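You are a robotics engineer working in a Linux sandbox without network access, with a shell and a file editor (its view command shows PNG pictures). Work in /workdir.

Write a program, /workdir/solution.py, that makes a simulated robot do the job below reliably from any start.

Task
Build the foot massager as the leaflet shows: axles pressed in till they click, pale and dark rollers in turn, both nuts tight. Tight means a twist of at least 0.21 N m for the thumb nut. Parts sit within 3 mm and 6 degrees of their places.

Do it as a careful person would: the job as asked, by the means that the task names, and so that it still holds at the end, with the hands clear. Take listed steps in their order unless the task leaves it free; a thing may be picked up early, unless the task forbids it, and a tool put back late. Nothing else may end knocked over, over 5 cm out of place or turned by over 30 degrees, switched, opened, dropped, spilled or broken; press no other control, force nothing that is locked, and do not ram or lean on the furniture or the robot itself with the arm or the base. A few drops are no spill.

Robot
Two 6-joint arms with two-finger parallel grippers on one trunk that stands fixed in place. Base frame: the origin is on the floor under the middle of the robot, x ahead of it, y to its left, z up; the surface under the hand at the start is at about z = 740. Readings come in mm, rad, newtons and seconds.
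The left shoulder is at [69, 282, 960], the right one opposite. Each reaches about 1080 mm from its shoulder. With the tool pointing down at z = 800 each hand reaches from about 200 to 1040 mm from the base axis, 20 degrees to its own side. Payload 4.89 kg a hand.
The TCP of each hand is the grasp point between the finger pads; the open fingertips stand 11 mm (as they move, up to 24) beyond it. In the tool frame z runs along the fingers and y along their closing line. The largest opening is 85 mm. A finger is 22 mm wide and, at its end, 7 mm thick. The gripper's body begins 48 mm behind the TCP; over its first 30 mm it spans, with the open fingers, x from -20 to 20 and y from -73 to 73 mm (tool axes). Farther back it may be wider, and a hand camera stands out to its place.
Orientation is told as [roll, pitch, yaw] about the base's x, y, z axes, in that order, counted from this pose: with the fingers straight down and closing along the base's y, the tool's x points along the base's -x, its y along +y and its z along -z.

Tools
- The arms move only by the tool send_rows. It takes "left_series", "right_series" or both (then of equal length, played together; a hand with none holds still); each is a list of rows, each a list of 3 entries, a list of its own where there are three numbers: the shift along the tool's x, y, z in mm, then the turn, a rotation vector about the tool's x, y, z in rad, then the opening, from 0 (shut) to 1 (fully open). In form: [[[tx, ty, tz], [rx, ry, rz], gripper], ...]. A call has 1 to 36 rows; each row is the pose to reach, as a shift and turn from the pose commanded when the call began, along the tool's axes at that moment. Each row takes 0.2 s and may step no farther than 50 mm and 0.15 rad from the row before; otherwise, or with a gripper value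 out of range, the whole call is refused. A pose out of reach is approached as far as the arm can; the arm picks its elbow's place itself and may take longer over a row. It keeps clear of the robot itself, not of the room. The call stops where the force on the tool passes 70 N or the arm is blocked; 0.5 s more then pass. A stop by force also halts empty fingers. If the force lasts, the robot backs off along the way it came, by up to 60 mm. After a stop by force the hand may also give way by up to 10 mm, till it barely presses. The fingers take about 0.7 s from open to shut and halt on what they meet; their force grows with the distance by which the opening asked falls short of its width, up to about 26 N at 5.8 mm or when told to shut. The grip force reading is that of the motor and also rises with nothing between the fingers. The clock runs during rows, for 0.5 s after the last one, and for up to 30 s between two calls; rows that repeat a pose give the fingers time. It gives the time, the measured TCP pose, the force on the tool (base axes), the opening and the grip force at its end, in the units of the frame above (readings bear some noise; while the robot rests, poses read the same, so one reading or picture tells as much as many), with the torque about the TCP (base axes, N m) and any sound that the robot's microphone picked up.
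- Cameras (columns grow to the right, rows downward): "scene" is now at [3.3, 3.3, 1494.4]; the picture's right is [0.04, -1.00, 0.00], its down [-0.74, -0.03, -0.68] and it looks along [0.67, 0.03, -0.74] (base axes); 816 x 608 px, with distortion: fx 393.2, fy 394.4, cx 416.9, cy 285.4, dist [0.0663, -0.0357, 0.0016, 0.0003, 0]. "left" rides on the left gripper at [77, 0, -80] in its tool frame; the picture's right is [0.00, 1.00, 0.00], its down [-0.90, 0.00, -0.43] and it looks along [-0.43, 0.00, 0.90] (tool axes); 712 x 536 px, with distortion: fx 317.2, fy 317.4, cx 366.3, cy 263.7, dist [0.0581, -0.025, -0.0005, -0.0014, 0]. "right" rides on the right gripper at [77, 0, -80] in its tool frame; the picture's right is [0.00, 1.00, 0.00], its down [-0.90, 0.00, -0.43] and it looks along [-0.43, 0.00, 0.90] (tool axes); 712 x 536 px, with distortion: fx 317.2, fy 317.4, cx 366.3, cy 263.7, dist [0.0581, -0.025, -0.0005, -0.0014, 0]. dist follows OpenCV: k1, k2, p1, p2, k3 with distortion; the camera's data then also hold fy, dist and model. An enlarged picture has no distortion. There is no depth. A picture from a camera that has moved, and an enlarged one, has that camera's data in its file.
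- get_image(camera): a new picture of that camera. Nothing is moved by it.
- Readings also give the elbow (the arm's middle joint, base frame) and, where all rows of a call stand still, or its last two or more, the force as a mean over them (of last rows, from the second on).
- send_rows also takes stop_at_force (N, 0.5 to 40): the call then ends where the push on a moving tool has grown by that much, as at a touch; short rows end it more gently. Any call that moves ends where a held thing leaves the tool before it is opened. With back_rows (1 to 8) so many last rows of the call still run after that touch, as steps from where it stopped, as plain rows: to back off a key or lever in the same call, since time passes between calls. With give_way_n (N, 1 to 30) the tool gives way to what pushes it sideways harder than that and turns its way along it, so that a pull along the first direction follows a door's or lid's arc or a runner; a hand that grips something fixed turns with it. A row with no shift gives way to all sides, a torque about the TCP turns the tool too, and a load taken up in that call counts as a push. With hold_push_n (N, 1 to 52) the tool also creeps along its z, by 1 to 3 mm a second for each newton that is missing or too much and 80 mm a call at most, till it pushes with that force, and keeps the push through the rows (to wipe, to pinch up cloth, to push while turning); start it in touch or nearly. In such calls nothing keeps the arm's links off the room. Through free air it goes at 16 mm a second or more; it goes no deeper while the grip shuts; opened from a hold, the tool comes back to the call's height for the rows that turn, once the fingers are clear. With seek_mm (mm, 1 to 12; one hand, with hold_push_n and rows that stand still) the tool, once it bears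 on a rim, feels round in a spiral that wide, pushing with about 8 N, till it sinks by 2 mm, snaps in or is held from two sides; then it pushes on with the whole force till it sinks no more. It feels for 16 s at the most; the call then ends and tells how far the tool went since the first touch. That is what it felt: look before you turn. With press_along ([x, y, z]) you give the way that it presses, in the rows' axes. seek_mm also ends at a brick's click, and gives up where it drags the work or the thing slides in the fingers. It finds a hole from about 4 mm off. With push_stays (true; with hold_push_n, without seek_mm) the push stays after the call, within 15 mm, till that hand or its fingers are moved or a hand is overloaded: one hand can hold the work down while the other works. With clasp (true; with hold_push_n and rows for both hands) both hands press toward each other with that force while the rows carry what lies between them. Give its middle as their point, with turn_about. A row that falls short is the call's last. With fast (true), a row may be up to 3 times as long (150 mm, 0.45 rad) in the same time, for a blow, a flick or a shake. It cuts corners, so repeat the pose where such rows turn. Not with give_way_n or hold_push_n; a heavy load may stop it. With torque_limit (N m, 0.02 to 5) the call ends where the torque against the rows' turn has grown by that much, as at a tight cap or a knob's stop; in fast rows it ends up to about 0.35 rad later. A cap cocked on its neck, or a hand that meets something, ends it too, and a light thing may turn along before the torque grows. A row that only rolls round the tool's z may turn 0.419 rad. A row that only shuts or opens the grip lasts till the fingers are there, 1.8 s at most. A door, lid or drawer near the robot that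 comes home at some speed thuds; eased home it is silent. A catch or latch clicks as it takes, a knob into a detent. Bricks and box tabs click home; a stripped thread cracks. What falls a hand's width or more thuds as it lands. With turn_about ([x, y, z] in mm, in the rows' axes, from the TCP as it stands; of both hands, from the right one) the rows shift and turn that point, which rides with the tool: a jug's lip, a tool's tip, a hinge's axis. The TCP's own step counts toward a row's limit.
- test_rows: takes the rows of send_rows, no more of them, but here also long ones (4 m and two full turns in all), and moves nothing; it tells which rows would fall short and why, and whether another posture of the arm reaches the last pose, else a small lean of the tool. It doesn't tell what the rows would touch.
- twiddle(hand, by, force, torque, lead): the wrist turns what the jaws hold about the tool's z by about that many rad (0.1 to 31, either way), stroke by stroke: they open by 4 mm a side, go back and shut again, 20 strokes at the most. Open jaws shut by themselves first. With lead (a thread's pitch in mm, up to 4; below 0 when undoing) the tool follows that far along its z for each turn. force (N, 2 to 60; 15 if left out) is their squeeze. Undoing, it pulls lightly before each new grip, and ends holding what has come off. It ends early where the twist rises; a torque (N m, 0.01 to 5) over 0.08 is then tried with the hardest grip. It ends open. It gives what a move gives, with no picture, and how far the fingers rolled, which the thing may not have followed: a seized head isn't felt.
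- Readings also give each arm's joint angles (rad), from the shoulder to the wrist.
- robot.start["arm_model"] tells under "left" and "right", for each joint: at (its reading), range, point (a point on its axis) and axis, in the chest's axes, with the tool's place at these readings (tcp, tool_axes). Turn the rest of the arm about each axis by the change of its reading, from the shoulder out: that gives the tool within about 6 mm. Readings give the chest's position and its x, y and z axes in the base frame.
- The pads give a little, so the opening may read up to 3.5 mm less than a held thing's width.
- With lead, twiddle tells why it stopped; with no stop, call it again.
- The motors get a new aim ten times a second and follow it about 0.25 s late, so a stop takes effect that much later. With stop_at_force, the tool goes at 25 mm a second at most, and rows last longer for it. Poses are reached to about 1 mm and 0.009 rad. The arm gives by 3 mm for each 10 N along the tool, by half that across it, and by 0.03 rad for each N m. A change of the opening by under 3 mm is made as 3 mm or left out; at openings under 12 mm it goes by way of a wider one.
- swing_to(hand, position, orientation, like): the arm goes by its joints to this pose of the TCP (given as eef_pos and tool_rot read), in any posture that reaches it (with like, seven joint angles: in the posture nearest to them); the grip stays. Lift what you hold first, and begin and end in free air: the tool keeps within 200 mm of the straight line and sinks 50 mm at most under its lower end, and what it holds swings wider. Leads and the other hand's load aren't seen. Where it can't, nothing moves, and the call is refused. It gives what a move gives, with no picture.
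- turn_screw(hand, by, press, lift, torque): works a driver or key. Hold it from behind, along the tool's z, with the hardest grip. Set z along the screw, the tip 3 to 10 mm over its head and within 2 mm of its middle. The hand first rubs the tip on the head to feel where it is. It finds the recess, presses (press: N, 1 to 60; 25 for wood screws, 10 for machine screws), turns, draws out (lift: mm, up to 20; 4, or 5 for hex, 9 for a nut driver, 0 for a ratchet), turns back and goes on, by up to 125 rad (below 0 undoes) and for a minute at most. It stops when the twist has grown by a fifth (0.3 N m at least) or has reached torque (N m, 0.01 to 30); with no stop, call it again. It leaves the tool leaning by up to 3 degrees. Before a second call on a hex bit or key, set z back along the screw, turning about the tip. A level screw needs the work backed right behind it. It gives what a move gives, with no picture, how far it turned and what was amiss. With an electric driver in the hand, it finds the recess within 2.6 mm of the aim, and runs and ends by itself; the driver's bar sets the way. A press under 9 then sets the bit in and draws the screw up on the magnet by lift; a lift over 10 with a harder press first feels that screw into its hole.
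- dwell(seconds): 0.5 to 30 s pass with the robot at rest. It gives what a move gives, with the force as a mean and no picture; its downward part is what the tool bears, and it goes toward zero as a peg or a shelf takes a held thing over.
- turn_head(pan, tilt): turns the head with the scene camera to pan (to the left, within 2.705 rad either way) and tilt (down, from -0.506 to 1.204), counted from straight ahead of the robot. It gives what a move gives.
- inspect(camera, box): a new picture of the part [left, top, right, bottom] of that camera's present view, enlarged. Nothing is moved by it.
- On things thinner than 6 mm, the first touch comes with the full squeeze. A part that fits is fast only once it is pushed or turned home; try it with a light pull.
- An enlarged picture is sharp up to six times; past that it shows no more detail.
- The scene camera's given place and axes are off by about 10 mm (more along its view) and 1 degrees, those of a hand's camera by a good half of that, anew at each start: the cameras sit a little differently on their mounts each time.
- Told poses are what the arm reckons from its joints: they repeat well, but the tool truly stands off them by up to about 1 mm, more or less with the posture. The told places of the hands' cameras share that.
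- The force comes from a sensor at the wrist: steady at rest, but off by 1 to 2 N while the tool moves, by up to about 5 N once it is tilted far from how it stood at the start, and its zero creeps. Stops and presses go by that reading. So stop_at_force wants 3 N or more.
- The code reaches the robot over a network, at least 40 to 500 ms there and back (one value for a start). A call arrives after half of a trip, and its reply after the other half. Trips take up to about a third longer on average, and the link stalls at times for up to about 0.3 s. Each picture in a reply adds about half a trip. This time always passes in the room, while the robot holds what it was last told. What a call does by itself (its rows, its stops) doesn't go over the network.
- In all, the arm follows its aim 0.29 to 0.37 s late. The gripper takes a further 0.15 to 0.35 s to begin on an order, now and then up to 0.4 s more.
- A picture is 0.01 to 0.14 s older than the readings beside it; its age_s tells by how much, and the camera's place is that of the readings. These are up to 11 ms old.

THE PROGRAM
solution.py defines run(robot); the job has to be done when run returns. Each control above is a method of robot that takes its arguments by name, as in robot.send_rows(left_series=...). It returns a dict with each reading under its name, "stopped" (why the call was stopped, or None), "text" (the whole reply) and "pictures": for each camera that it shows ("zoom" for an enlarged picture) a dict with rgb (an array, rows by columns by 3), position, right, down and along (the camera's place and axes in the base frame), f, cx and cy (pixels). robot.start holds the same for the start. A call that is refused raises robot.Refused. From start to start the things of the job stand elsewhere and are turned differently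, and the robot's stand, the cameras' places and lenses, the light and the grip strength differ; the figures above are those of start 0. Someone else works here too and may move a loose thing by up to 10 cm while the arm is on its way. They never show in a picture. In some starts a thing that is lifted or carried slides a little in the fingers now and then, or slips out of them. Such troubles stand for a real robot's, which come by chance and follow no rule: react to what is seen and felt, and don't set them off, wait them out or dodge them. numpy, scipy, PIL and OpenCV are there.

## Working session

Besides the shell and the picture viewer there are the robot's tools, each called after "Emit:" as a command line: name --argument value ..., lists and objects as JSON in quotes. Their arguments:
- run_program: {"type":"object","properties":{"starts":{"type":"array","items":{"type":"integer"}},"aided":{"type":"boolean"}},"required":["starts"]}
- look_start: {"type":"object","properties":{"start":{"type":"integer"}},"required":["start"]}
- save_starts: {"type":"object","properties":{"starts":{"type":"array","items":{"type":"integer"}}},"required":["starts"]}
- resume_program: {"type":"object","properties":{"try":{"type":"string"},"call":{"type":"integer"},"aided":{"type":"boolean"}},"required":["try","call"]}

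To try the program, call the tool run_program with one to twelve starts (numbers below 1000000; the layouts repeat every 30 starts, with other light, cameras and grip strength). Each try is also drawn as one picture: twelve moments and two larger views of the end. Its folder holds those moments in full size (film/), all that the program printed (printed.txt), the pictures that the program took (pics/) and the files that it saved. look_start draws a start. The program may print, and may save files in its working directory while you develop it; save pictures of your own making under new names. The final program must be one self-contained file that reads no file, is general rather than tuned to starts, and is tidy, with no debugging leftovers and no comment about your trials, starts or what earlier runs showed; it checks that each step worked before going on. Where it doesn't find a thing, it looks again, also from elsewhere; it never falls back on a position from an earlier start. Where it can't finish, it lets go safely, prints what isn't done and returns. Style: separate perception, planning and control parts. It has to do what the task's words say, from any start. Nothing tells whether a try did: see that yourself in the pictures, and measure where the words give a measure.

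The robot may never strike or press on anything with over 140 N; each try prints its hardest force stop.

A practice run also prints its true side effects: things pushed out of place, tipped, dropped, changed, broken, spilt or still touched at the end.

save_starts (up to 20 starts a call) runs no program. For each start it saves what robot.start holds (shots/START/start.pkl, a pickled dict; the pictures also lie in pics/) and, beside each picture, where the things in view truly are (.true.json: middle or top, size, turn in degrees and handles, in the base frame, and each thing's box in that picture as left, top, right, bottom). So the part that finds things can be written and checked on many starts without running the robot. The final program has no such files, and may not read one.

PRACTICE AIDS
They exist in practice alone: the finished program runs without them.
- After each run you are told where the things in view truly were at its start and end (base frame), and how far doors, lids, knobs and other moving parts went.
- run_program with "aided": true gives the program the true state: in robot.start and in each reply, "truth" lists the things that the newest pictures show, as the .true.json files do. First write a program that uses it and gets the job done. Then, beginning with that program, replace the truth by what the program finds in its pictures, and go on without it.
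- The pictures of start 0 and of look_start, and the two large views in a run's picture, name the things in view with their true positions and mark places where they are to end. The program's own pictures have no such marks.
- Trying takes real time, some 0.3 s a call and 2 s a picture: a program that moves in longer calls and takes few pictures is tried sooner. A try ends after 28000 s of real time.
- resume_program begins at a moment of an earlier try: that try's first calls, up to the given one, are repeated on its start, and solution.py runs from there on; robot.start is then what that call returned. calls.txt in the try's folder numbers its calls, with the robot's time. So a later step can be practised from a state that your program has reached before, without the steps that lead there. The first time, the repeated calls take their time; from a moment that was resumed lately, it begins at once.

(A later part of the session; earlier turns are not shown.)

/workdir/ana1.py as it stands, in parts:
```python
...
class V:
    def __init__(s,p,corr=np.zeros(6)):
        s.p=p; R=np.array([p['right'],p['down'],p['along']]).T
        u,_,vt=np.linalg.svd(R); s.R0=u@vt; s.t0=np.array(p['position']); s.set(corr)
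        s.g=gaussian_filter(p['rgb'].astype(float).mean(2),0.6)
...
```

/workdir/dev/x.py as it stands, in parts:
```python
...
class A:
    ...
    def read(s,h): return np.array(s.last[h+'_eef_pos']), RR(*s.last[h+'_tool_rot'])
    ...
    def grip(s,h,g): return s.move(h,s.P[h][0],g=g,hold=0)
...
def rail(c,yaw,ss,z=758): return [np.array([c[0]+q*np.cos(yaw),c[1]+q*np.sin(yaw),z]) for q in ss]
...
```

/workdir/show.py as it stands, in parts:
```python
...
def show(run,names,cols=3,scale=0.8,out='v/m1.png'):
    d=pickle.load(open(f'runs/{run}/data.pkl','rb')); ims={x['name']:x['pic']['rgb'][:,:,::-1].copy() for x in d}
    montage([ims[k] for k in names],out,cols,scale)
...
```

View /workdir/v/m1.png

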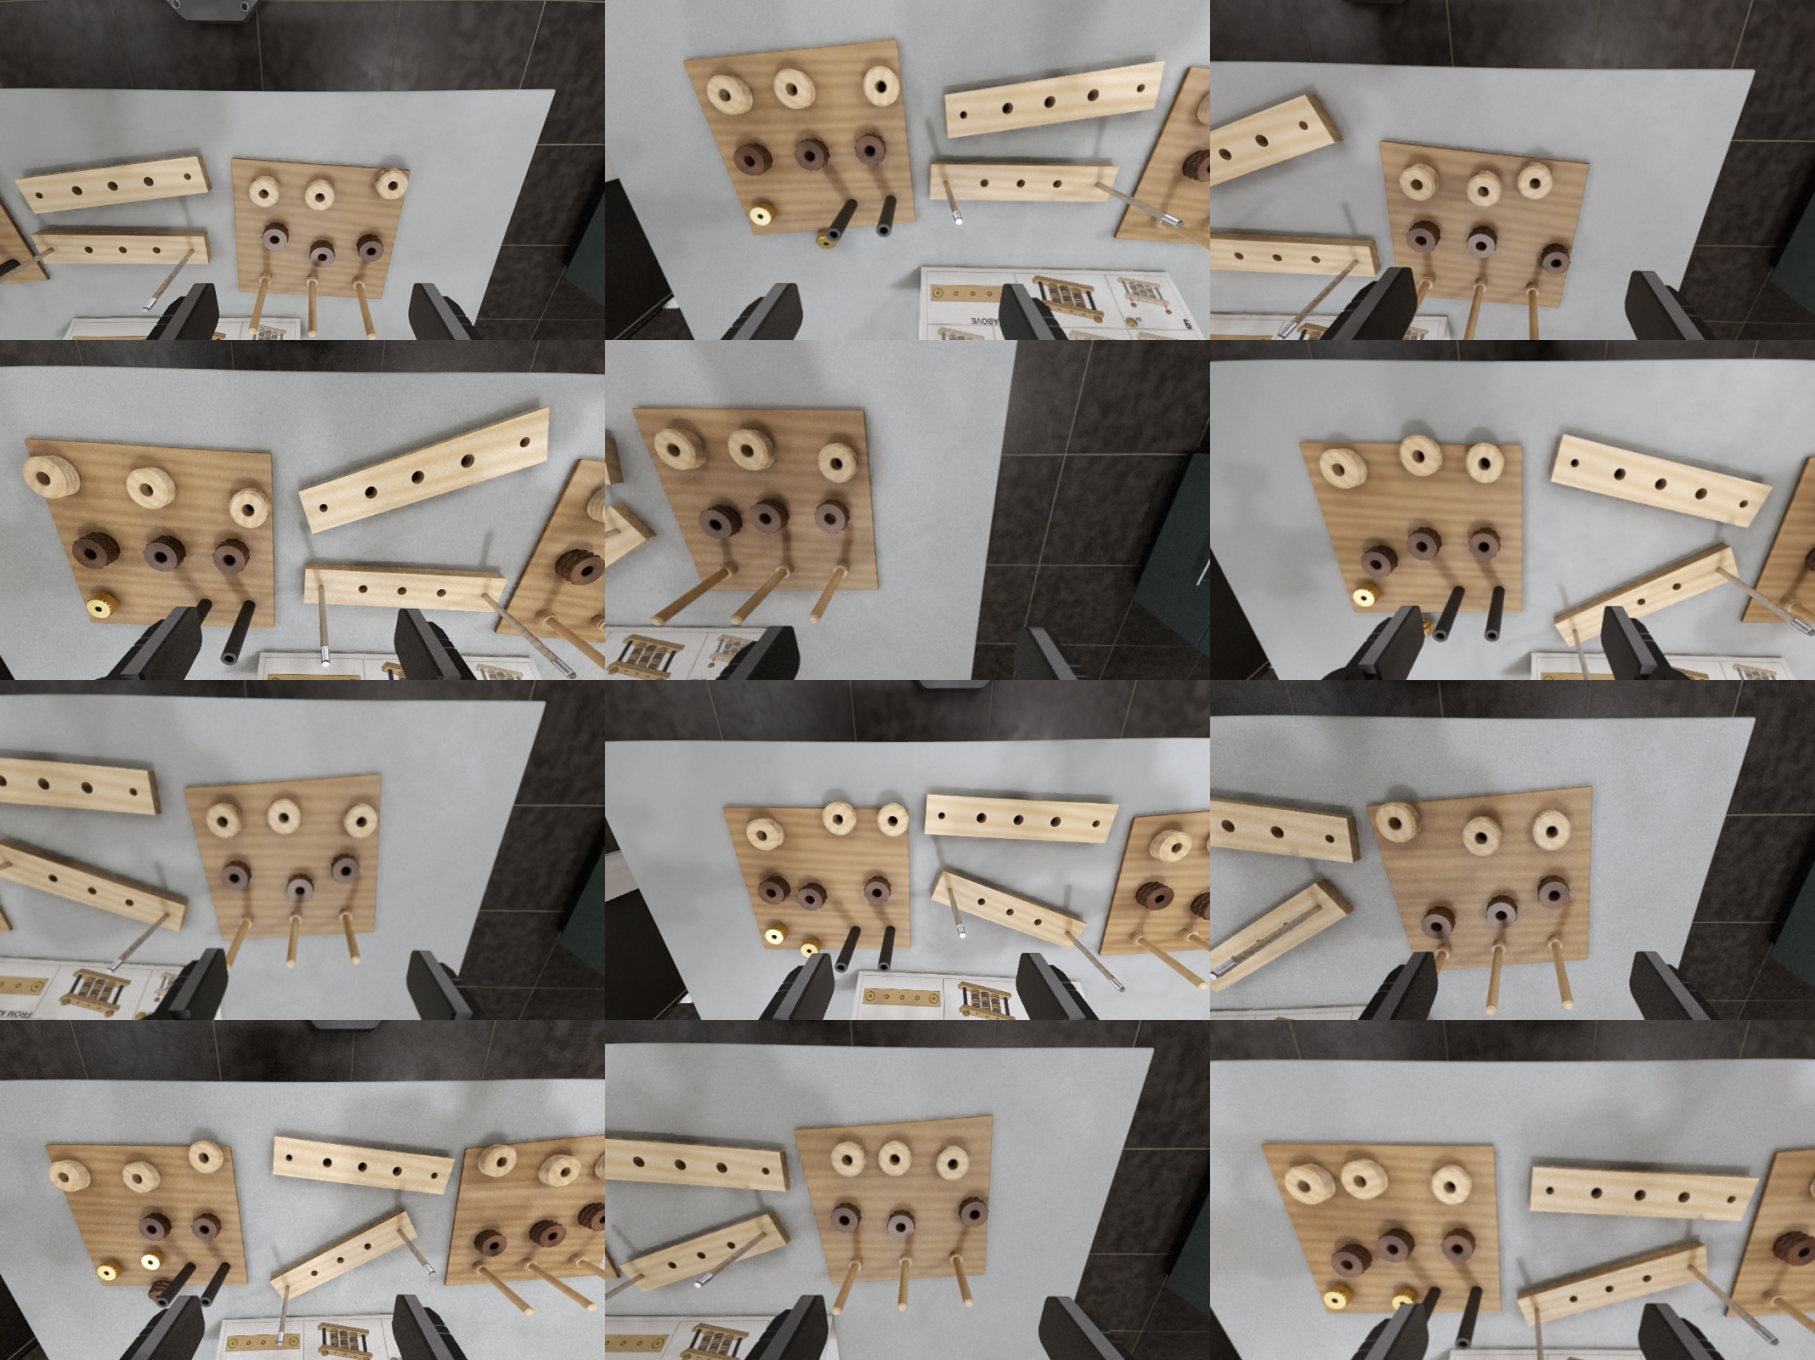

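```bash
cd /workdir; cat > dev/p1_geometry.py <<'E'
"""Builds the foot massager as its leaflet shows.

Order of work: three axles, four layers of pale and dark rollers, two sleeves, the drilled rail, two nuts.
The file has five parts: geometry and part models, perception, planning, control, and the job itself.
Lengths are in mm, angles in rad, poses in the base frame unless a name says otherwise.
"""

from dataclasses import dataclass, field

import cv2
import numpy as np
from scipy.optimize import least_squares
from scipy.spatial import cKDTree
from scipy.spatial.transform import Rotation

# ======================================================================================================
# Geometry and part models
# ======================================================================================================

X, Y, Z = np.eye(3)
POINTING_DOWN = np.diag([-1.0, 1.0, -1.0])


def turn(vector):
    return Rotation.from_rotvec(vector).as_matrix()


def turn_vector(matrix):
    return Rotation.from_matrix(matrix).as_rotvec()


def unit(vectors):
    return vectors / np.maximum(np.linalg.norm(vectors, axis=-1, keepdims=True), 1e-9)


def angle_between(a, b):
    return float(np.arccos(np.clip(a @ b, -1.0, 1.0)))


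def swing(a, b):
    """The shortest turn that takes the unit vector a to b."""
    axis = np.cross(a, b)
    return turn(unit(axis if np.linalg.norm(axis) > 1e-7 else np.cross(a, Y)) * angle_between(a, b))


def wrap(angle):
    return (angle + np.pi) % (2 * np.pi) - np.pi


def lattice(*axes):
    """All combinations of the given values, one to a row."""
    return np.stack(np.meshgrid(*axes, indexing="ij"), -1).reshape(-1, len(axes)).astype(float)


def span(half, step):
    """Evenly spaced values from -half to half, zero among them."""
    count = int(round(half / step))
    return np.arange(-count, count + 1) * step


class Pose:
    """A place p and a set of axes R. `pose @ other` chains poses or carries points."""

    def __init__(self, p=(0.0, 0.0, 0.0), R=np.eye(3)):
        self.p, self.R = np.array(p, float), np.array(R, float)

    def __matmul__(self, other):
        if isinstance(other, Pose):
            return Pose(self.p + self.R @ other.p, self.R @ other.R)
        return np.asarray(other, float) @ self.R.T + self.p

    def inverse(self):
        return Pose(-self.R.T @ self.p, self.R.T)

    def shifted(self, by):
        return Pose(self.p + by, self.R)

    @property
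    def axis(self):
        return self.R[:, 2]

    @property
    def heading(self):
        return float(np.arctan2(self.R[1, 0], self.R[0, 0]))


@dataclass
class Shape:
    """What a camera can see of a part. Every round feature runs along the part's z, in its plane y = 0.

    edges: rows of point, outward direction, the normals of the two faces that meet there, and +1 where the
           picture is known to get brighter outward (else 0)
    walls: (x, radius, bottom, top) of the cylinders whose contours show
    posts: (x, radius, bottom, top) of the cylinders that fill space
    slabs: (half length, half width, bottom, top) of the boxes that fill space
    """
    edges: np.ndarray = field(default_factory=lambda: np.zeros((0, 13)))
    walls: tuple = ()
    posts: tuple = ()
    slabs: tuple = ()

    def __add__(self, other):
        return Shape(np.vstack([self.edges, other.edges]), self.walls + other.walls,
                     self.posts + other.posts, self.slabs + other.slabs)

    def at(self, x=0.0, z=0.0):
        """The same shape, moved within its own frame."""
        edges = self.edges.copy()
        edges[:, :3] += (x, 0.0, z)
        walls, posts = (tuple((c + x, r, low + z, high + z) for c, r, low, high in group)
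                        for group in (self.walls, self.posts))
        return Shape(edges, walls, posts, tuple((a, b, low + z, high + z) for a, b, low, high in self.slabs))

    def unseen(self):
        """The same shape as something that only hides others."""
        return Shape(posts=self.posts, slabs=self.slabs)

    def pieces(self):
        """Points on the surface, one array for each convex piece."""
        pieces = []
        for x, radius, low, high in self.posts:
            a, z = lattice(np.linspace(0, 2 * np.pi, 6 + int(radius), endpoint=False),
                           np.linspace(low, high, 2 + int((high - low) / 8))).T
            pieces.append(np.column_stack([x + radius * np.cos(a), radius * np.sin(a), z]))
        for length, width, low, high in self.slabs:
            pieces.append(lattice(np.linspace(-length, length, 40), np.linspace(-width, width, 7), (low, high)))
        return pieces

    def surface(self):
        return np.vstack(self.pieces())

    def outline(self, eye):
        """The edges that show from a point: their points, outward directions, tangents and signs."""
        point, outward, face_a, face_b, sign = np.split(self.edges, [3, 6, 9, 12], axis=1)
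        sight = unit(eye - point)
        facing = np.maximum((sight * face_a).sum(1), (sight * face_b).sum(1)) > 0.1
        rows = [np.hstack([point, outward, np.cross(Z, outward), sign])[facing]]
        for x, radius, low, high in self.walls:
            distance = np.hypot(eye[0] - x, eye[1])
            if distance < 1.5 * radius:
                continue
            heights = np.linspace(low, high, 3 + int((high - low) / 6))
            for side in (-1, 1):
                a = np.arctan2(eye[1], eye[0] - x) + side * np.arccos(radius / distance)
                out = np.array([np.cos(a), np.sin(a), 0.0])
                rows.append([[*(x * X + radius * out + z * Z), *out, *Z, 0.0] for z in heights])
        rows = np.vstack(rows)
        rows = rows[~self._hidden(rows[:, :3], eye)]
        return rows[:, :3], rows[:, 3:6], rows[:, 6:9], rows[:, 9]

    def _hidden(self, points, eye):
        """Which points have some of the shape's own bulk between them and the eye."""
        rays = eye - points + 1e-9

        def within(k, low, high):
            return np.sort([(low - points[:, k]) / rays[:, k], (high - points[:, k]) / rays[:, k]], axis=0)

        def crossed(*stretches):
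            enter, leave = np.array(stretches).transpose(1, 0, 2)
            return np.maximum(enter.max(0), 0.0) < np.minimum(leave.min(0), 1.0)

        hidden = np.zeros(len(points), bool)
        for x, radius, low, high in self.posts:
            offset, flat = points[:, :2] - (x, 0.0), rays[:, :2]
            a, b = (flat ** 2).sum(1), (offset * flat).sum(1)
            root = np.sqrt(np.maximum(b * b - a * ((offset ** 2).sum(1) - (radius - 0.4) ** 2), 0.0))
            rim = min(1.3, (high - low) / 3)
            hidden |= crossed([(-b - root) / a, (-b + root) / a], within(2, low + rim, high - rim))
        for length, width, low, high in self.slabs:
            hidden |= crossed(within(0, 0.4 - length, length - 0.4), within(1, 0.4 - width, width - 0.4),
                              within(2, low + 0.4, high - 0.4))
        return hidden


FLAT, SIDE, BEVEL, SINK = (0.0, 1.0), (1.0, 0.0), (0.707, 0.707), (-0.707, 0.707)   # (radial, axial) normals


def ring(radius, height, face_a=FLAT, face_b=FLAT, sign=0.0):
    """A circular edge. Below the part's middle its faces are taken to look downward."""
    a = np.linspace(0, 2 * np.pi, int(16 + 1.3 * radius), endpoint=False)
    out = np.column_stack([np.cos(a), np.sin(a), 0 * a])
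    faces = [radial * out + np.copysign(axial, height) * Z for radial, axial in (face_a, face_b)]
    return Shape(np.column_stack([radius * out + height * Z, out, *faces, np.full(len(a), sign)]))


def both_ends(*rings):
    return sum((ring(radius, side * height, *rest) for radius, height, *rest in rings for side in (1, -1)), Shape())


def cylinder(radius, low, high):
    body = ((0.0, radius, low, high),)
    return Shape(walls=body, posts=body)


def slab(length, width, height):
    """A box with its origin in the middle of its top face; the edges of that face show."""
    rows = []
    for out, along, reach, half in ((Y, X, width, length), (X, Y, length, width)):
        for side, s in lattice((-1, 1), span(half - 4, 6)):
            rows.append([*(side * reach * out + s * along), *(side * out), *Z, *Z, 0.0])
    return Shape(np.array(rows), slabs=((length, width, -height, 0.0),))


@dataclass(eq=False)
class Kind:
    """A kind of turned part; its origin is halfway along its axis."""
    name: str
    shape: Shape
    length: float
    width: float
    count: int
    reversible: bool

    @property
    def slender(self):
        return self.length > 3 * self.width


ROLLER_BORE = ((6.6, 10.8, SINK, SINK, 1.0), (7.8, 12.0))
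PALE = Kind("pale roller", both_ends(*ROLLER_BORE, (18.0, 12.0, FLAT, BEVEL), (21.0, 9.0, BEVEL, SIDE))
            + cylinder(21.0, -9.0, 9.0) + cylinder(18.0, -12.0, 12.0).unseen(), 24.0, 42.0, 6, True)
DARK = Kind("dark roller", both_ends(*ROLLER_BORE, (18.7, 12.0, FLAT, SIDE))
            + cylinder(20.0, -9.0, 9.0) + cylinder(18.7, -12.0, 12.0).unseen(), 24.0, 42.0, 6, True)
SLEEVE = Kind("sleeve", both_ends((4.6, 50.0, SINK, SINK, 1.0), (5.6, 51.0), (9.0, 50.5, BEVEL, SIDE))
              + cylinder(9.0, -51.0, 51.0), 102.0, 18.0, 2, True)
AXLE = Kind("axle", ring(4.0, 62.0, FLAT, BEVEL) + ring(6.0, 60.0, BEVEL, SIDE) + cylinder(6.0, -49.0, 60.0)
            + ring(9.8, 0.0, FLAT, SIDE).at(z=-49.0) + ring(9.8, -52.0, FLAT, SIDE)
            + cylinder(9.8, -52.0, -49.0).unseen() + cylinder(6.0, -62.0, -52.0), 124.0, 12.0, 3, False)
NUT = Kind("nut", both_ends((4.3, 10.0, FLAT, FLAT, 1.0)) + ring(14.0, 10.0, FLAT, BEVEL)
           + ring(12.5, -10.0, FLAT, SIDE) + ring(15.6, -5.0, FLAT, SIDE) + cylinder(15.6, -5.0, 8.0)
           + cylinder(12.5, -10.0, 10.0).unseen(), 20.0, 32.0, 2, False)
KINDS = (SLEEVE, NUT, DARK, PALE, AXLE)

TABLE = 740.0
BOARD = TABLE + 8.0
RAIL_LENGTH, RAIL_WIDTH, RAIL_HEIGHT = 260.0, 52.0, 18.0
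AXLE_SEATS, ROD_SEATS = (-52.0, 0.0, 52.0), (-108.0, 108.0)

# Heights over the top face of the rod rail.
AXLE_STUB, AXLE_COLLAR = 10.0, 3.0
AXLE_TOP, ROD_TOP = AXLE.length - AXLE_STUB, 134.0
COVER_TOP = SLEEVE.length + RAIL_HEIGHT

RAIL = slab(RAIL_LENGTH / 2, RAIL_WIDTH / 2, RAIL_HEIGHT)
ROD = ring(3.0, ROD_TOP, FLAT, BEVEL) + cylinder(4.0, 0.0, ROD_TOP - 1.0)
ROD_RAIL_HOLES = tuple((x, 6.0) for x in AXLE_SEATS)
DRILLED_RAIL_HOLES = tuple((x, 6.7) for x in AXLE_SEATS) + tuple((x, 4.7) for x in ROD_SEATS)


def hole(radius):
    return ring(radius, 0.0, sign=1.0)


ROD_RAIL = sum([hole(r).at(x) for x, r in ROD_RAIL_HOLES] + [ROD.at(x) for x in ROD_SEATS], RAIL)
DRILLED_RAIL = sum((hole(r).at(x) for x, r in DRILLED_RAIL_HOLES), RAIL)
COVER = Kind("drilled rail", DRILLED_RAIL.at(z=RAIL_HEIGHT / 2), RAIL_HEIGHT, RAIL_WIDTH, 1, True)


@dataclass(eq=False)
class Part:
    kind: Kind
    pose: Pose

    def surface(self):
        return self.pose @ self.kind.shape.surface()


@dataclass(frozen=True)
class Seat:
    """Where a part belongs: its origin's place along the rod rail and over that rail's top face."""
    kind: Kind
    x: float
    z: float

    @property
    def shape(self):
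        return self.kind.shape.at(self.x, self.z)


def leaflet_steps():
    """The seats in the order in which the leaflet fills them."""
    seats = [Seat(AXLE, x, AXLE.length / 2 - AXLE_STUB) for x in AXLE_SEATS]
    for layer in range(4):
        for column, x in enumerate(AXLE_SEATS):
            seats.append(Seat((PALE, DARK)[(layer + column) % 2], x, AXLE_COLLAR + (layer + 0.5) * PALE.length))
    seats += [Seat(SLEEVE, x, SLEEVE.length / 2) for x in ROD_SEATS]
    seats.append(Seat(COVER, 0.0, COVER_TOP - RAIL_HEIGHT / 2))
    return seats + [Seat(NUT, x, COVER_TOP + NUT.length / 2) for x in ROD_SEATS]


FULL_OPENING = 85.0
PALM = -48.0


def fingertip(opening):
    """How far the fingertips stand beyond the TCP; they swing back on their links as the jaws open."""
    return 24.5 - 54.0 * (1 - np.sqrt(1 - (opening / 114.3 - 0.087) ** 2))


def gripper_boxes(opening):
    """The gripper as boxes in the tool frame, each a pair of opposite corners; the fingers' boxes come first."""
    gap, tip = opening / 2, fingertip(opening)
    finger = [((-11, gap, tip - 9), (11, gap + 8, tip)),
              ((-11, gap, tip - 38), (11, gap + 15, tip - 9)),
              ((-15, gap, tip - 48), (15, gap + 30, tip - 36)),
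              ((-20, min(gap, 20), PALM), (20, 55 + gap * 0.42, min(tip - 48, -34)))]
    mirrored = [((a[0], -b[1], a[2]), (b[0], -a[1], b[2])) for a, b in finger]
    body = [((-20, -73, -78), (20, 73, PALM)), ((-40, -55, -260), (40, 55, -78)),
            ((-62, -20, -133), (-35, 20, -89)), ((35, -17, -120), (101, 17, -71))]
    return np.array(finger + mirrored + body, float)
E
cat > dev/p2_perception.py <<'E'


# ======================================================================================================
# Perception
# ======================================================================================================

class Camera:
    """The projection that goes with a picture."""

    def __init__(self, picture, correction=Pose()):
        axes = np.column_stack([picture[name] for name in ("right", "down", "along")])
        self.told = Pose(picture["position"], Rotation.from_matrix(axes).as_matrix())
        self.pose = self.told @ correction
        self.focal = np.array([picture["f"], picture.get("fy", picture["f"])])
        self.centre = np.array([picture["cx"], picture["cy"]])
        self.dist = np.array(picture.get("dist", np.zeros(5)), float)
        self.size = np.array(picture["rgb"].shape[1::-1])

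    def project(self, points):
        local = (np.asarray(points) - self.pose.p) @ self.pose.R
        depth = np.maximum(local[..., 2], 1e-3)
        x, y = np.clip(local[..., 0] / depth, -20, 20), np.clip(local[..., 1] / depth, -20, 20)
        if self.dist.any():
            k1, k2, p1, p2, k3 = self.dist
            r2 = np.minimum(x * x + y * y, 2.5)
            gain = 1 + r2 * (k1 + r2 * (k2 + r2 * k3))
            x, y = (x * gain + 2 * p1 * x * y + p2 * (r2 + 2 * x * x),
                    y * gain + 2 * p2 * x * y + p1 * (r2 + 2 * y * y))
        return np.stack([x, y], -1) * self.focal + self.centre

    def rays(self, pixels):
        matrix = np.array([[self.focal[0], 0, self.centre[0]], [0, self.focal[1], self.centre[1]], [0, 0, 1]])
        flat = cv2.undistortPoints(np.asarray(pixels, float).reshape(-1, 1, 2), matrix, self.dist)[:, 0]
        return unit(np.column_stack([flat, np.ones(len(flat))]) @ self.pose.R.T)

    def pixels_per_mm(self, point):
        return self.focal[0] / max((point - self.pose.p) @ self.pose.axis, 30.0)


class View(Camera):
    """A picture with its projection, and a mask of the pixels that nothing is known to cover."""

    DIRECTIONS = 8

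    def __init__(self, picture, correction=Pose()):
        super().__init__(picture, correction)
        self.rgb = np.ascontiguousarray(picture["rgb"])
        self.smooth = cv2.GaussianBlur(self.rgb.astype(np.float32), (0, 0), 0.7)
        self.free = np.zeros(self.rgb.shape[:2], np.uint8)
        self.free[3:-3, 3:-3] = 1
        self._edge_maps, self._colour_maps = {}, {}

    def cover(self, pieces):
        """Marks convex things, each given by points on it, as standing in the way."""
        for points in pieces:
            points = points[(points - self.pose.p) @ self.pose.axis > 10]
            if len(points) > 2:
                cv2.fillConvexPoly(self.free, cv2.convexHull(self.project(points).round().astype(np.int32)), 0)

    def cells(self, pixels, shrink=1):
        """Row and column indices of pixels, held inside a picture that is `shrink` times smaller."""
        index = np.clip((pixels + 0.5) / shrink, 0, self.size // shrink - 1).astype(int)
        return index[..., 1], index[..., 0]

    def shows(self, points):
        return self.free[self.cells(self.project(points))] > 0

    def outline(self, shape, pose):
        """A shape's visible edges: points, pixels, picture normals, signs, and pixels moved per mm in space."""
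        points, outward, tangent, sign = shape.outline(pose.inverse() @ self.pose.p)
        points = pose @ points
        pixels = self.project(points)
        slope = np.stack([self.project(points + 0.05 * axis) - pixels for axis in np.eye(3)], -1) / 0.05
        along, out = (np.einsum("nij,nj->ni", slope, v @ pose.R.T) for v in (tangent, outward))
        normal = unit(along[:, ::-1] * (1, -1))
        normal *= np.where((normal * out).sum(1) < 0, -1, 1)[:, None]
        return points, pixels, normal, sign, np.einsum("ni,nij->nj", normal, slope)

    def crossings(self, pixels, normal, sign, reach):
        """The picture's edges along each normal, up to `reach` pixels away: their offsets and strengths."""
        steps = span(reach + 1.5, 0.5)
        profile = 0.0
        for aside in (-1.2, 0.0, 1.2):
            line = (pixels + aside * normal[:, ::-1] * (1, -1))[:, None] + steps[:, None] * normal[:, None]
            profile = profile + cv2.remap(self.smooth, line.astype(np.float32), None, cv2.INTER_LINEAR,
                                          borderMode=cv2.BORDER_REPLICATE) / 3
        change = profile[:, 2:] - profile[:, :-2]
        size = np.sqrt((change ** 2).mean(2)) * (sign[:, None] * change.sum(2) >= 0)
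        before, here, after = size[:, :-2], size[:, 1:-1], size[:, 2:]
        peak = (here > before) & (here >= after)
        offset = steps[2:-2] + peak * 0.25 * (after - before) / np.maximum(2 * here - before - after, 1e-6)
        return offset, peak * edge_strength(here, profile[:, 2:-2].mean(2))

    def edge_maps(self, shrink):
        """For each direction, how well an edge across it lies near each pixel of the shrunken picture."""
        if shrink not in self._edge_maps:
            width, height = self.size // shrink
            small = cv2.resize(self.smooth[:height * shrink, :width * shrink], (width, height),
                               interpolation=cv2.INTER_AREA)
            gx, gy = (cv2.Sobel(small, cv2.CV_32F, dx, 1 - dx) / 8 for dx in (1, 0))
            xx, xy, yy = ((a * b).mean(2) for a, b in ((gx, gx), (gx, gy), (gy, gy)))
            strength = edge_strength(np.sqrt(xx + yy) / 1.5, small.mean(2))
            facing = np.arctan2(2 * xy, xx - yy) / 2
            maps = np.array([cv2.GaussianBlur(strength * np.cos(facing - k * np.pi / self.DIRECTIONS) ** 8, (0, 0), 0.8)
                             for k in range(self.DIRECTIONS)])
            self._edge_maps[shrink] = (maps - 0.5 * np.roll(maps, self.DIRECTIONS // 2, 0)).astype(np.float16)
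        return self._edge_maps[shrink]

    def colour_map(self, kind):
        """Where the picture has the colour of a kind of part, or of the bare table (kind None)."""
        if not self._colour_maps:
            self._colour_maps = classify_colours(self.smooth, self.free)
        return self._colour_maps[kind]


def edge_strength(change, brightness):
    contrast = (change / (brightness + 40.0)) ** 2
    return contrast / (contrast + 0.014 ** 2)


def classify_colours(rgb, free):
    """Masks of the parts' colours, after balancing the picture on the grey table."""
    top = rgb.max(2)
    grey = (free > 0) & (top > 90) & (rgb.min(2) > 0.72 * top)
    red, green, blue = np.moveaxis(rgb / (np.median(rgb[grey], 0) if grey.any() else 160.0), 2, 0)
    light = (red + green + blue) / 3
    warmth = (red - blue) / np.maximum(red, 0.05)
    yellow = (green - blue) / np.maximum(red - blue, 0.02)
    masks = {None: (warmth < 0.12) & (light > 0.5),
             SLEEVE: (warmth < 0.28) & (light < 0.45),
             NUT: ((yellow > 0.72) & (warmth > 0.15) & (light > 0.4)) | ((warmth > 0.68) & (yellow > 0.42)),
             DARK: (warmth > 0.1) & (yellow < 0.42) & (light < 0.85),
             PALE: (warmth > 0.15) & (warmth < 0.44) & (yellow > 0.45) & (yellow < 0.75) & (light > 0.82),
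             AXLE: (warmth > 0.15) & (yellow > 0.4) & (yellow < 0.75) & (light > 0.4)}
    return {kind: mask.astype(np.uint8) for kind, mask in masks.items()}


def scan(shape, axes, places, views, tolerance):
    """How well the shape, with these axes, matches the views' edges at each of some nearby places."""
    middle = Pose(places.mean(0), axes)
    total, seen, wanted = np.zeros(len(places)), np.zeros(len(places)), 0
    for view in views:
        points, _, normal, _, _ = view.outline(shape, middle)
        stride = 1 + len(points) // 90
        points, normal = points[::stride], normal[::stride]
        shrink = max(1, round(view.pixels_per_mm(middle.p) * tolerance / 1.5))
        direction = np.round(np.arctan2(normal[:, 1], normal[:, 0]) / np.pi * View.DIRECTIONS).astype(int)
        pixels = view.project((places - middle.p)[:, None] + points)
        free = view.free[view.cells(pixels)]
        match = view.edge_maps(shrink)[(direction % View.DIRECTIONS, *view.cells(pixels, shrink))]
        total += (match * free).sum(1, dtype=float)
        seen += free.sum(1)
        wanted = max(wanted, len(points))
    return total / (seen + 0.3 * wanted + 1)


def best_match(shape, candidates, views, tolerance):
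    """The best of some candidates, each a set of axes with its places."""
    scores = [scan(shape, axes, places, views, tolerance) for axes, places in candidates]
    best = int(np.argmax([score.max() for score in scores]))
    return Pose(candidates[best][1][np.argmax(scores[best])], candidates[best][0])


@dataclass
class Match:
    pose: Pose
    support: float      # the share of the visible outline that lies on edges of the pictures
    seen: float         # the share of the outline that was in sight, in the best of the views


def fit(shape, start, views, spread, reach=3.0, axes=np.eye(3), expected=None):
    """Pulls a shape's outline onto the edges of the views.

    `spread` tells how far the pose is likely to lie from `expected` (or from `start`): three shifts and
    three turns along `axes`. `reach` is how far from the outline edges are looked for.
    """
    expected = start if expected is None else expected
    frame = np.kron(np.eye(2), axes)
    stiffness = frame @ np.diag(1.0 / np.square(spread)) @ frame.T
    pose, support, seen = start, 0.0, 0.0
    for window in (reach, min(reach, 1.5), 0.8):
        terms, seen = [], 0.0
        for view in views:
            points, pixels, normal, sign, slope = view.outline(shape, pose)
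            keep = view.free[view.cells(pixels)] > 0
            if keep.sum() < 8:
                continue
            seen = max(seen, keep.mean())
            scale = np.linalg.norm(slope[keep], axis=1, keepdims=True)
            push = slope[keep] / scale
            offset, strength = view.crossings(pixels[keep], normal[keep], sign[keep],
                                              max(2.5, window * np.median(scale)))
            terms.append((np.hstack([push, np.cross(points[keep] - pose.p, push)]), offset / scale, strength,
                          0.7 / scale, min(1.0, 30.0 / keep.sum())))
        if not terms:
            return Match(start, 0.0, 0.0)
        prior = np.r_[expected.p - pose.p, turn_vector(expected.R @ pose.R.T)]
        step = np.zeros(6)
        for blur in np.geomspace(window / 2, window / 5, 6):
            matrix, vector, hits = stiffness.copy(), stiffness @ prior, []
            for jacobian, offset, strength, grain, share in terms:
                width = np.maximum(blur, grain)
                pull = strength * np.exp(-0.5 * ((offset - (jacobian @ step)[:, None]) / width) ** 2)
                total = pull.sum(1) + 1e-9
                weight = share * total / (total + 0.3) / np.maximum(width[:, 0], 0.25) ** 2
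                matrix += (jacobian.T * weight) @ jacobian
                vector += jacobian.T @ (weight * (pull * offset).sum(1) / total)
                hits.append((strength * (np.abs(offset - (jacobian @ step)[:, None]) < np.maximum(1.3 * grain, 0.4))).max(1))
            step = np.linalg.solve(matrix, vector)
        pose = Pose(pose.p + step[:3], turn(step[3:]) @ pose.R)
        support = float(np.concatenate(hits).mean())
    return Match(pose, support, seen)


def colour_share(kind, pose, views):
    """The share of a part's visible bulk that has its colour."""
    points = pose @ (kind.shape.surface() * (0.7, 0.7, 0.9))
    samples = np.concatenate([view.colour_map(kind)[view.cells(view.project(points))][view.shows(points)]
                              for view in views])
    return float(samples.mean()) if len(samples) else 0.0


# ---------------------------------------------------------------------------------------------- the rails

LEVEL = (30.0, 30.0, 1.0, 0.002, 0.002, 0.3)      # spread of something that stands flat at a known height


def dark_spots(view, height, radius):
    """Places on a level plane where the view shows a round dark spot of about that radius."""
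    xs, ys = np.arange(250.0, 1100.0), np.arange(-700.0, 700.0)
    pixels = view.project(lattice(xs, ys, [height])).reshape(len(xs), len(ys), 2).astype(np.float32)
    plan = np.log(cv2.remap(view.smooth.mean(2), pixels, None, cv2.INTER_LINEAR) + 20.0)
    size = 2 * int(radius * 1.8) + 1
    depth = cv2.morphologyEx(plan, cv2.MORPH_BLACKHAT, cv2.getStructuringElement(cv2.MORPH_ELLIPSE, (size, size)))
    mask = (depth > 0.35) & (view.free[view.cells(pixels)] > 0)
    _, _, stats, centres = cv2.connectedComponentsWithStats(mask.astype(np.uint8))
    sides, area = stats[:, 2:4], stats[:, 4]
    is_round = (sides.min(1) > radius) & (sides.max(1) < 3 * radius) & (area > 0.55 * sides.prod(1))
    return centres[is_round][:, ::-1] + (xs[0], ys[0])


def find_rail(shape, views):
    """Looks for a rail anywhere in the views, going by pairs of holes one seat apart."""
    height, pitch = TABLE + RAIL_HEIGHT, AXLE_SEATS[2]
    best = Match(Pose(), 0.0, 0.0)
    for view in views:
        spots = dark_spots(view, height, 6.0)
        for a, b in lattice(range(len(spots)), range(len(spots))).astype(int):
            line = spots[b] - spots[a]
            if abs(np.linalg.norm(line) - pitch) < 5.0:
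                guess = Pose([*spots[a], height], turn(Z * np.arctan2(line[1], line[0])))
                match = fit(shape, guess, [view], (30, 30, 8, 0.01, 0.01, 0.3))
                if match.seen > 0.5 and match.support * holes_agree(shape, match.pose, view) > best.support:
                    best = Match(match.pose, match.support * holes_agree(shape, match.pose, view), match.seen)
    return best


def holes_agree(shape, pose, view):
    """1 if the rail's ends look as that shape has them, bored through or not; else a half."""
    ends = pose @ [(x, y, 0.0) for x in ROD_SEATS for y in (0.0, 12.0, -12.0)]
    tone = view.smooth[view.cells(view.project(ends))].mean(1).reshape(2, 3)
    bored = (tone[:, 0] < 0.55 * tone[:, 1:].mean(1))[view.shows(ends[::3])]
    return 1.0 if len(bored) and bored.all() == (shape is DRILLED_RAIL) else 0.5


def track_level(shape, pose, views, shift=4.0, twist=0.03):
    """Finds a thing that stands flat on the table again, up to `shift` and `twist` from where it was."""
    step = max(1.0, shift / 30)
    places = pose.p + lattice(span(shift, step), span(shift, step), [0.0])
    candidates = [(turn(Z * a) @ pose.R, places) for a in span(twist, step / 100)]
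    return fit(shape, best_match(shape, candidates, views, max(step, 1.2)), views, LEVEL, reach=step + 1.0)


def calibrate(views, rails):
    """Finds how a hand camera really sits on its mount, from views of the rails' holes.

    `rails` lists (shape, holes, rough pose). Returns the correction, the rails' poses and the misfit in pixels.
    """
    sightings = []
    for view in views:
        for index, (shape, holes, rough) in enumerate(rails):
            near = track_level(shape, rough, [view], shift=24.0, twist=0.05)
            pose = fit(shape, near.pose, [view], (30, 30, 8, 0.01, 0.01, 0.3)).pose
            for x, radius in holes:
                match = fit(hole(radius), pose @ Pose(x * X), [view], (3, 3, 0.01, 1e-4, 1e-4, 1e-4), reach=2.0)
                if match.seen == 1.0 and match.support > 0.75:
                    sightings.append((view, index, x, view.project(match.pose.p)))

    def unpack(values):
        height = TABLE + RAIL_HEIGHT + values[6]
        return (Pose(values[:3], turn(values[3:6])),
                [Pose([x, y, height], turn(Z * heading)) for x, y, heading in values[7:].reshape(-1, 3)])

    def misfit(values):
        correction, poses = unpack(values)
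        for view in views:
            view.pose = view.told @ correction
        errors = [view.project(poses[index] @ (x * X)) - pixel for view, index, x, pixel in sightings]
        return np.concatenate(errors + [0.1 * values[:7] / (8, 8, 8, 0.02, 0.02, 0.02, 0.5)])

    guess = np.r_[np.zeros(7), np.ravel([(*rough.p[:2], rough.heading) for _, _, rough in rails])]
    result = least_squares(misfit, guess, loss="soft_l1", f_scale=0.3, x_scale="jac")
    errors = misfit(result.x)[:-7]
    covered = all(sum(view is s[0] for s in sightings) >= 3 for view in views)
    return *unpack(result.x), float(np.percentile(np.abs(errors), 85)) if covered else np.inf


# ---------------------------------------------------------------------------------------- the loose parts

def resting_axes(kind, upright):
    """The ways in which a kind of part may be found standing, leaning or lying."""
    if upright:
        return [np.eye(3)]
    tilts = (90,) if kind.slender else (22, 45, 90) if kind.reversible else (22, 45, 90, 135, 158, 180)
    ways = []
    for tilt in np.radians(tilts):
        circle = np.pi if kind.reversible and tilt > 1.5 else 2 * np.pi
        count = max(1, round(circle * np.sin(tilt) * max(kind.length, kind.width) / 9))
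        ways += [turn(Z * a) @ turn(Y * tilt) for a in np.linspace(0, circle, count, endpoint=False)]
    return ways


def coloured(kind, places, views):
    """Which places have the kind's colour about them in the views that show them."""
    votes, seen = np.zeros(len(places)), np.zeros(len(places))
    for view in views:
        size = max(3, int(0.7 * kind.width * view.pixels_per_mm(places.mean(0))))
        share = cv2.blur(view.colour_map(kind).astype(np.float32), (size, size))
        cells = view.cells(view.project(places))
        votes += (share[cells] > 0.35) & (view.free[cells] > 0)
        seen += view.free[cells]
    return (votes >= 2) & (votes >= seen - 1)


def find_parts(kind, views, spots, taken, upright, wanted):
    """Up to `wanted` parts of a kind whose middles lie over the given spots, clear of the points `taken`."""
    surface, guesses = kind.shape.surface(), []
    gates = {}
    for axes in resting_axes(kind, upright):
        for floor in (BOARD, TABLE):
            height = round(floor - (surface @ axes[2]).min())
            if height // 4 not in gates:
                places = np.column_stack([spots, np.full(len(spots), height)])
                clear = cKDTree(taken).query(places, distance_upper_bound=20.0)[0] > min(kind.width / 2, 11.0)
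                gates[height // 4] = spots[clear & coloured(kind, places, views)]
            gated = gates[height // 4]
            tiles = (gated // 160) @ (100, 1)
            for tile in np.unique(tiles):
                places = np.column_stack([gated[tiles == tile], np.full((tiles == tile).sum(), height)])
                scores = scan(kind.shape, axes, places, views, 2.0)
                for _ in range(wanted):
                    best = int(np.argmax(scores))
                    if scores[best] > 0.15:
                        guesses.append((scores[best], Pose(places[best], axes)))
                    scores[np.linalg.norm(places - places[best], axis=1) < kind.width] = 0.0
    matches = []
    tilt = 0.03 if kind.slender else 0.2
    for _, guess in sorted(guesses, key=lambda g: -g[0])[:6 + 6 * wanted]:
        match = fit(kind.shape, guess, views, (5, 5, 5, tilt, tilt, tilt))
        if match.support > 0.5 and match.seen > 0.7 and colour_share(kind, match.pose, views) > 0.4:
            matches.append(match)
    found = []
    for match in sorted(matches, key=lambda m: -m.support):
        apart = all(np.linalg.norm(match.pose.p - other.pose.p) > 0.8 * max(kind.width, 24) for other in found)
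        if apart and len(found) < wanted:
            found.append(match)
    return found


def find_leaflet(view_pairs):
    """Points on the leaning leaflet, from print that shows in both pictures of a pair; none if it isn't seen."""
    sift, matcher, cloud = cv2.SIFT_create(1500), cv2.BFMatcher(), [np.zeros((0, 3))]
    for first, second in view_pairs:
        (keys_a, marks_a), (keys_b, marks_b) = (
            sift.detectAndCompute(cv2.cvtColor(v.rgb, cv2.COLOR_RGB2GRAY), v.free) for v in (first, second))
        if min(len(keys_a), len(keys_b)) < 10:
            continue
        pairs = [m for m, rival in matcher.knnMatch(marks_a, marks_b, k=2) if m.distance < 0.8 * rival.distance]
        if not pairs:
            continue
        a, b = first.rays([keys_a[m.queryIdx].pt for m in pairs]), second.rays([keys_b[m.trainIdx].pt for m in pairs])
        base, across = second.pose.p - first.pose.p, np.cross(a, b)
        depth = (np.cross(base, b) * across).sum(1) / np.maximum((across ** 2).sum(1), 1e-9)
        cloud.append((first.pose.p + depth[:, None] * a)[(np.abs(unit(across) @ base) < 1.5) & (depth > 50)])
    cloud = np.vstack(cloud)
    cloud = cloud[(cloud[:, 2] > TABLE + 15) & (cloud[:, 2] < TABLE + 300)]
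    best = (0, None, None)
    for heading, lean in lattice(span(0.6, 0.015), np.arange(0.3, 0.7, 0.02)):
        axes = turn(Z * heading) @ turn(Y * lean)
        depth = np.sort(cloud @ axes[:, 0])
        counts = np.searchsorted(depth, depth + 5.0) - np.arange(len(depth))
        if len(depth) and counts.max() > best[0]:
            best = (counts.max(), axes, depth[np.argmax(counts)] + 2.5)
    count, axes, depth = best
    if count < 20:
        return np.zeros((0, 3))
    across = (cloud @ axes)[np.abs(cloud @ axes[:, 0] - depth) < 2.5, 1]
    foot = (TABLE - depth * axes[2, 0]) / axes[2, 2]
    return lattice([depth], np.arange(across.min() - 30, across.max() + 38, 8.0), foot + np.arange(0, 305, 8.0)) @ axes.T


# ------------------------------------------------------------------------------------------ the held part

def locate_held(kind, grip, tool, views):
    """Measures a part between the fingers. `grip` is its last known pose in the tool frame."""
    expected = tool @ grip
    down = tool.R.T @ -Z
    slides = lattice(span(4.0, 1.0), [0.0], span(3.0, 1.0))
    slides = np.unique(np.round(np.vstack([slides + s * down * (1, 0, 1) for s in (0.0, 6.0, 12.0)])), axis=0)
    pad = fingertip(kind.width) - 8.0
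    reach = max(np.abs(kind.shape.surface()).max(), 20.0)
    candidates = []
    for pitch in span(0.3, 1.5 / reach):
        pose = tool @ Pose(pad * Z, turn(Y * pitch)) @ grip.shifted(-pad * Z)
        candidates.append((pose.R, pose.p + slides @ tool.R.T))
    spread = (4.0, 1.0, 5.0, 0.015, 0.1, 0.015)
    unmoved = fit(kind.shape, expected, views, spread, reach=1.5, axes=tool.R)
    moved = fit(kind.shape, best_match(kind.shape, candidates, views, 1.0), views, spread, reach=1.5, axes=tool.R)
    return moved if moved.support > unmoved.support + 0.02 else unmoved
E
cat > dev/t1.py <<'E'
import pickle,json,time,sys
exec(open('/workdir/dev/p1_geometry.py').read()+open('/workdir/dev/p2_perception.py').read())
np.set_printoptions(precision=2,suppress=True,linewidth=170)
def cover_hand(v,pos,rot,width):
    tool=Pose(pos,Rotation.from_euler('xyz',rot).as_matrix()@POINTING_DOWN)
    v.cover([tool@lattice(*[np.linspace(a,b,4) for a,b in box.T]) for box in gripper_boxes(width)[:9]]); v.tool=tool
def load(run,corr):
    d=pickle.load(open(f'/workdir/runs/{run}/data.pkl','rb')); out={}; k=0
    for x in d:
        if x['hand']=='scene': continue
        c=corr[x['hand']]; v=View(x['pic'],Pose(c[:3],turn(c[3:6]))); cover_hand(v,x['pos'],x['rot'],x.get('width') or 85)
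        n=x['name']
        if n=='cal': n+=str(k); k+=1
        out[n]=v
    return out
def draw(v,items,scale=1):
    im=v.rgb[:,:,::-1].copy(); im[v.free==0]=im[v.free==0]//2+np.array([60,0,0],np.uint8)
    im=cv2.resize(im,None,fx=scale,fy=scale,interpolation=cv2.INTER_CUBIC)
    for shape,pose in items:
        for u in v.outline(shape,pose)[1]: cv2.circle(im,tuple(np.round((u+.5)*scale-.5).astype(int).tolist()),1,(0,255,0),-1)
    return im
E
cat > dev/t2.py <<'E'
exec(open('/workdir/dev/t1.py').read())
sys.path.insert(0,'/workdir'); from montage import montage
for i in range(12):
    s=pickle.load(open(f'shots/{i}/start.pkl','rb')); T={t['name']:t for t in json.load(open(f'shots/{i}/pics/000_scene.true.json'))['things']}
    vs=[]
    for h in ('left','right'):
        v=View(s['pictures'][h]); cover_hand(v,s[h+'_eef_pos'],s[h+'_tool_rot'],85); vs.append(v)
    t=time.time(); o=[]
    for sh,n in ((ROD_RAIL,'rod rail'),(DRILLED_RAIL,'drilled rail')):
        m=find_rail(sh,vs); o+=[n,m.pose.p[:2]-T[n]['centre'][:2],round((np.degrees(m.pose.heading)-T[n]['yaw']+90)%180-90,1),round(m.support,2),round(m.seen,2)]
    print(i,*o,round(time.time()-t,1))
z={'left':np.zeros(6),'right':np.zeros(6)}
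vs=load('004_start0',z)
rails=[(ROD_RAIL,ROD_RAIL_HOLES,Pose([662,10,758],turn(Z*np.radians(-91.5)))),(DRILLED_RAIL,DRILLED_RAIL_HOLES,Pose([557,27,758],turn(Z*np.radians(-82))))]
C={}
for h,ks in (('right',range(4)),('left',range(4,8))):
    t=time.time(); c,P,e=calibrate([vs[f'cal{k}'] for k in ks],rails); print(c.p,turn_vector(c.R)*1000,[(p.p,np.degrees(p.heading)) for p in P],e,time.time()-t); C[h]=np.r_[c.p,turn_vector(c.R)]
pickle.dump(C,open('corr0.pkl','wb'))
E
python3 dev/t2.py
```

```text
0 rod rail [3.91 0.59] 0.2 0.97 0.79 drilled rail [3.27 1.2 ] -0.3 0.99 1.0 1.3
1 rod rail [-1.   -6.31] -1.1 0.96 1.0 drilled rail [-16.14   1.71] -0.1 1.0 0.58 0.9
2 rod rail [-4.51 -7.99] 0.1 0.56 0.91 drilled rail [ 2.88 -3.14] -0.2 0.99 1.0 0.9
3 rod rail [2.31 4.19] -0.2 0.96 1.0 drilled rail [2.35 3.89] 0.6 0.99 1.0 0.9
4 rod rail [ 2.41 -6.09] 0.3 0.94 1.0 drilled rail [ 1.86 -5.76] -0.0 0.99 1.0 1.0
5 rod rail [-7.7   5.65] -0.8 0.97 0.84 drilled rail [-8.55  6.61] -0.7 0.99 0.8 0.9
6 rod rail [-0.54 -2.45] 0.4 0.95 0.84 drilled rail [-1.77 -0.58] -0.3 0.99 0.56 0.9
7 rod rail [0.96 0.12] 0.4 0.95 0.62 drilled rail [-4.34  6.98] 0.8 0.99 1.0 0.8
8 rod rail [-1.42 -0.66] -0.0 0.95 0.8 drilled rail [-1.51 -0.12] -0.0 0.97 1.0 0.8
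9 rod rail [-3.53  6.99] 0.8 0.96 1.0 drilled rail [-3.34 -4.66] 0.1 0.99 0.6 1.0
10 rod rail [ 0.1 -1.9] -0.5 0.95 0.88 drilled rail [ 5.22 -4.18] 0.0 0.99 0.61 0.9
11 rod rail [ 6.89 -4.18] 0.3 0.97 0.78 drilled rail [ 7.5  -2.18] -0.2 0.99 0.77 1.0
[ 6.44 -1.51 -1.33] [ 0.66  3.92 -6.66] [(array([658.78,  13.82, 758.7 ]), np.float64(-90.67330201498582)), (array([553.35,  30.87, 758.7 ]), np.float64(-82.20632063290091))] 0.12064230886635553 2.6371099948883057
[-1.06 -2.42 -5.36] [0.13 0.83 0.5 ] [(array([658.43,  12.75, 757.98]), np.float64(-90.81283110696768)), (array([552.95,  30.08, 757.98]), np.float64(-82.32852906986506))] 0.131272647476176 2.568845272064209
```

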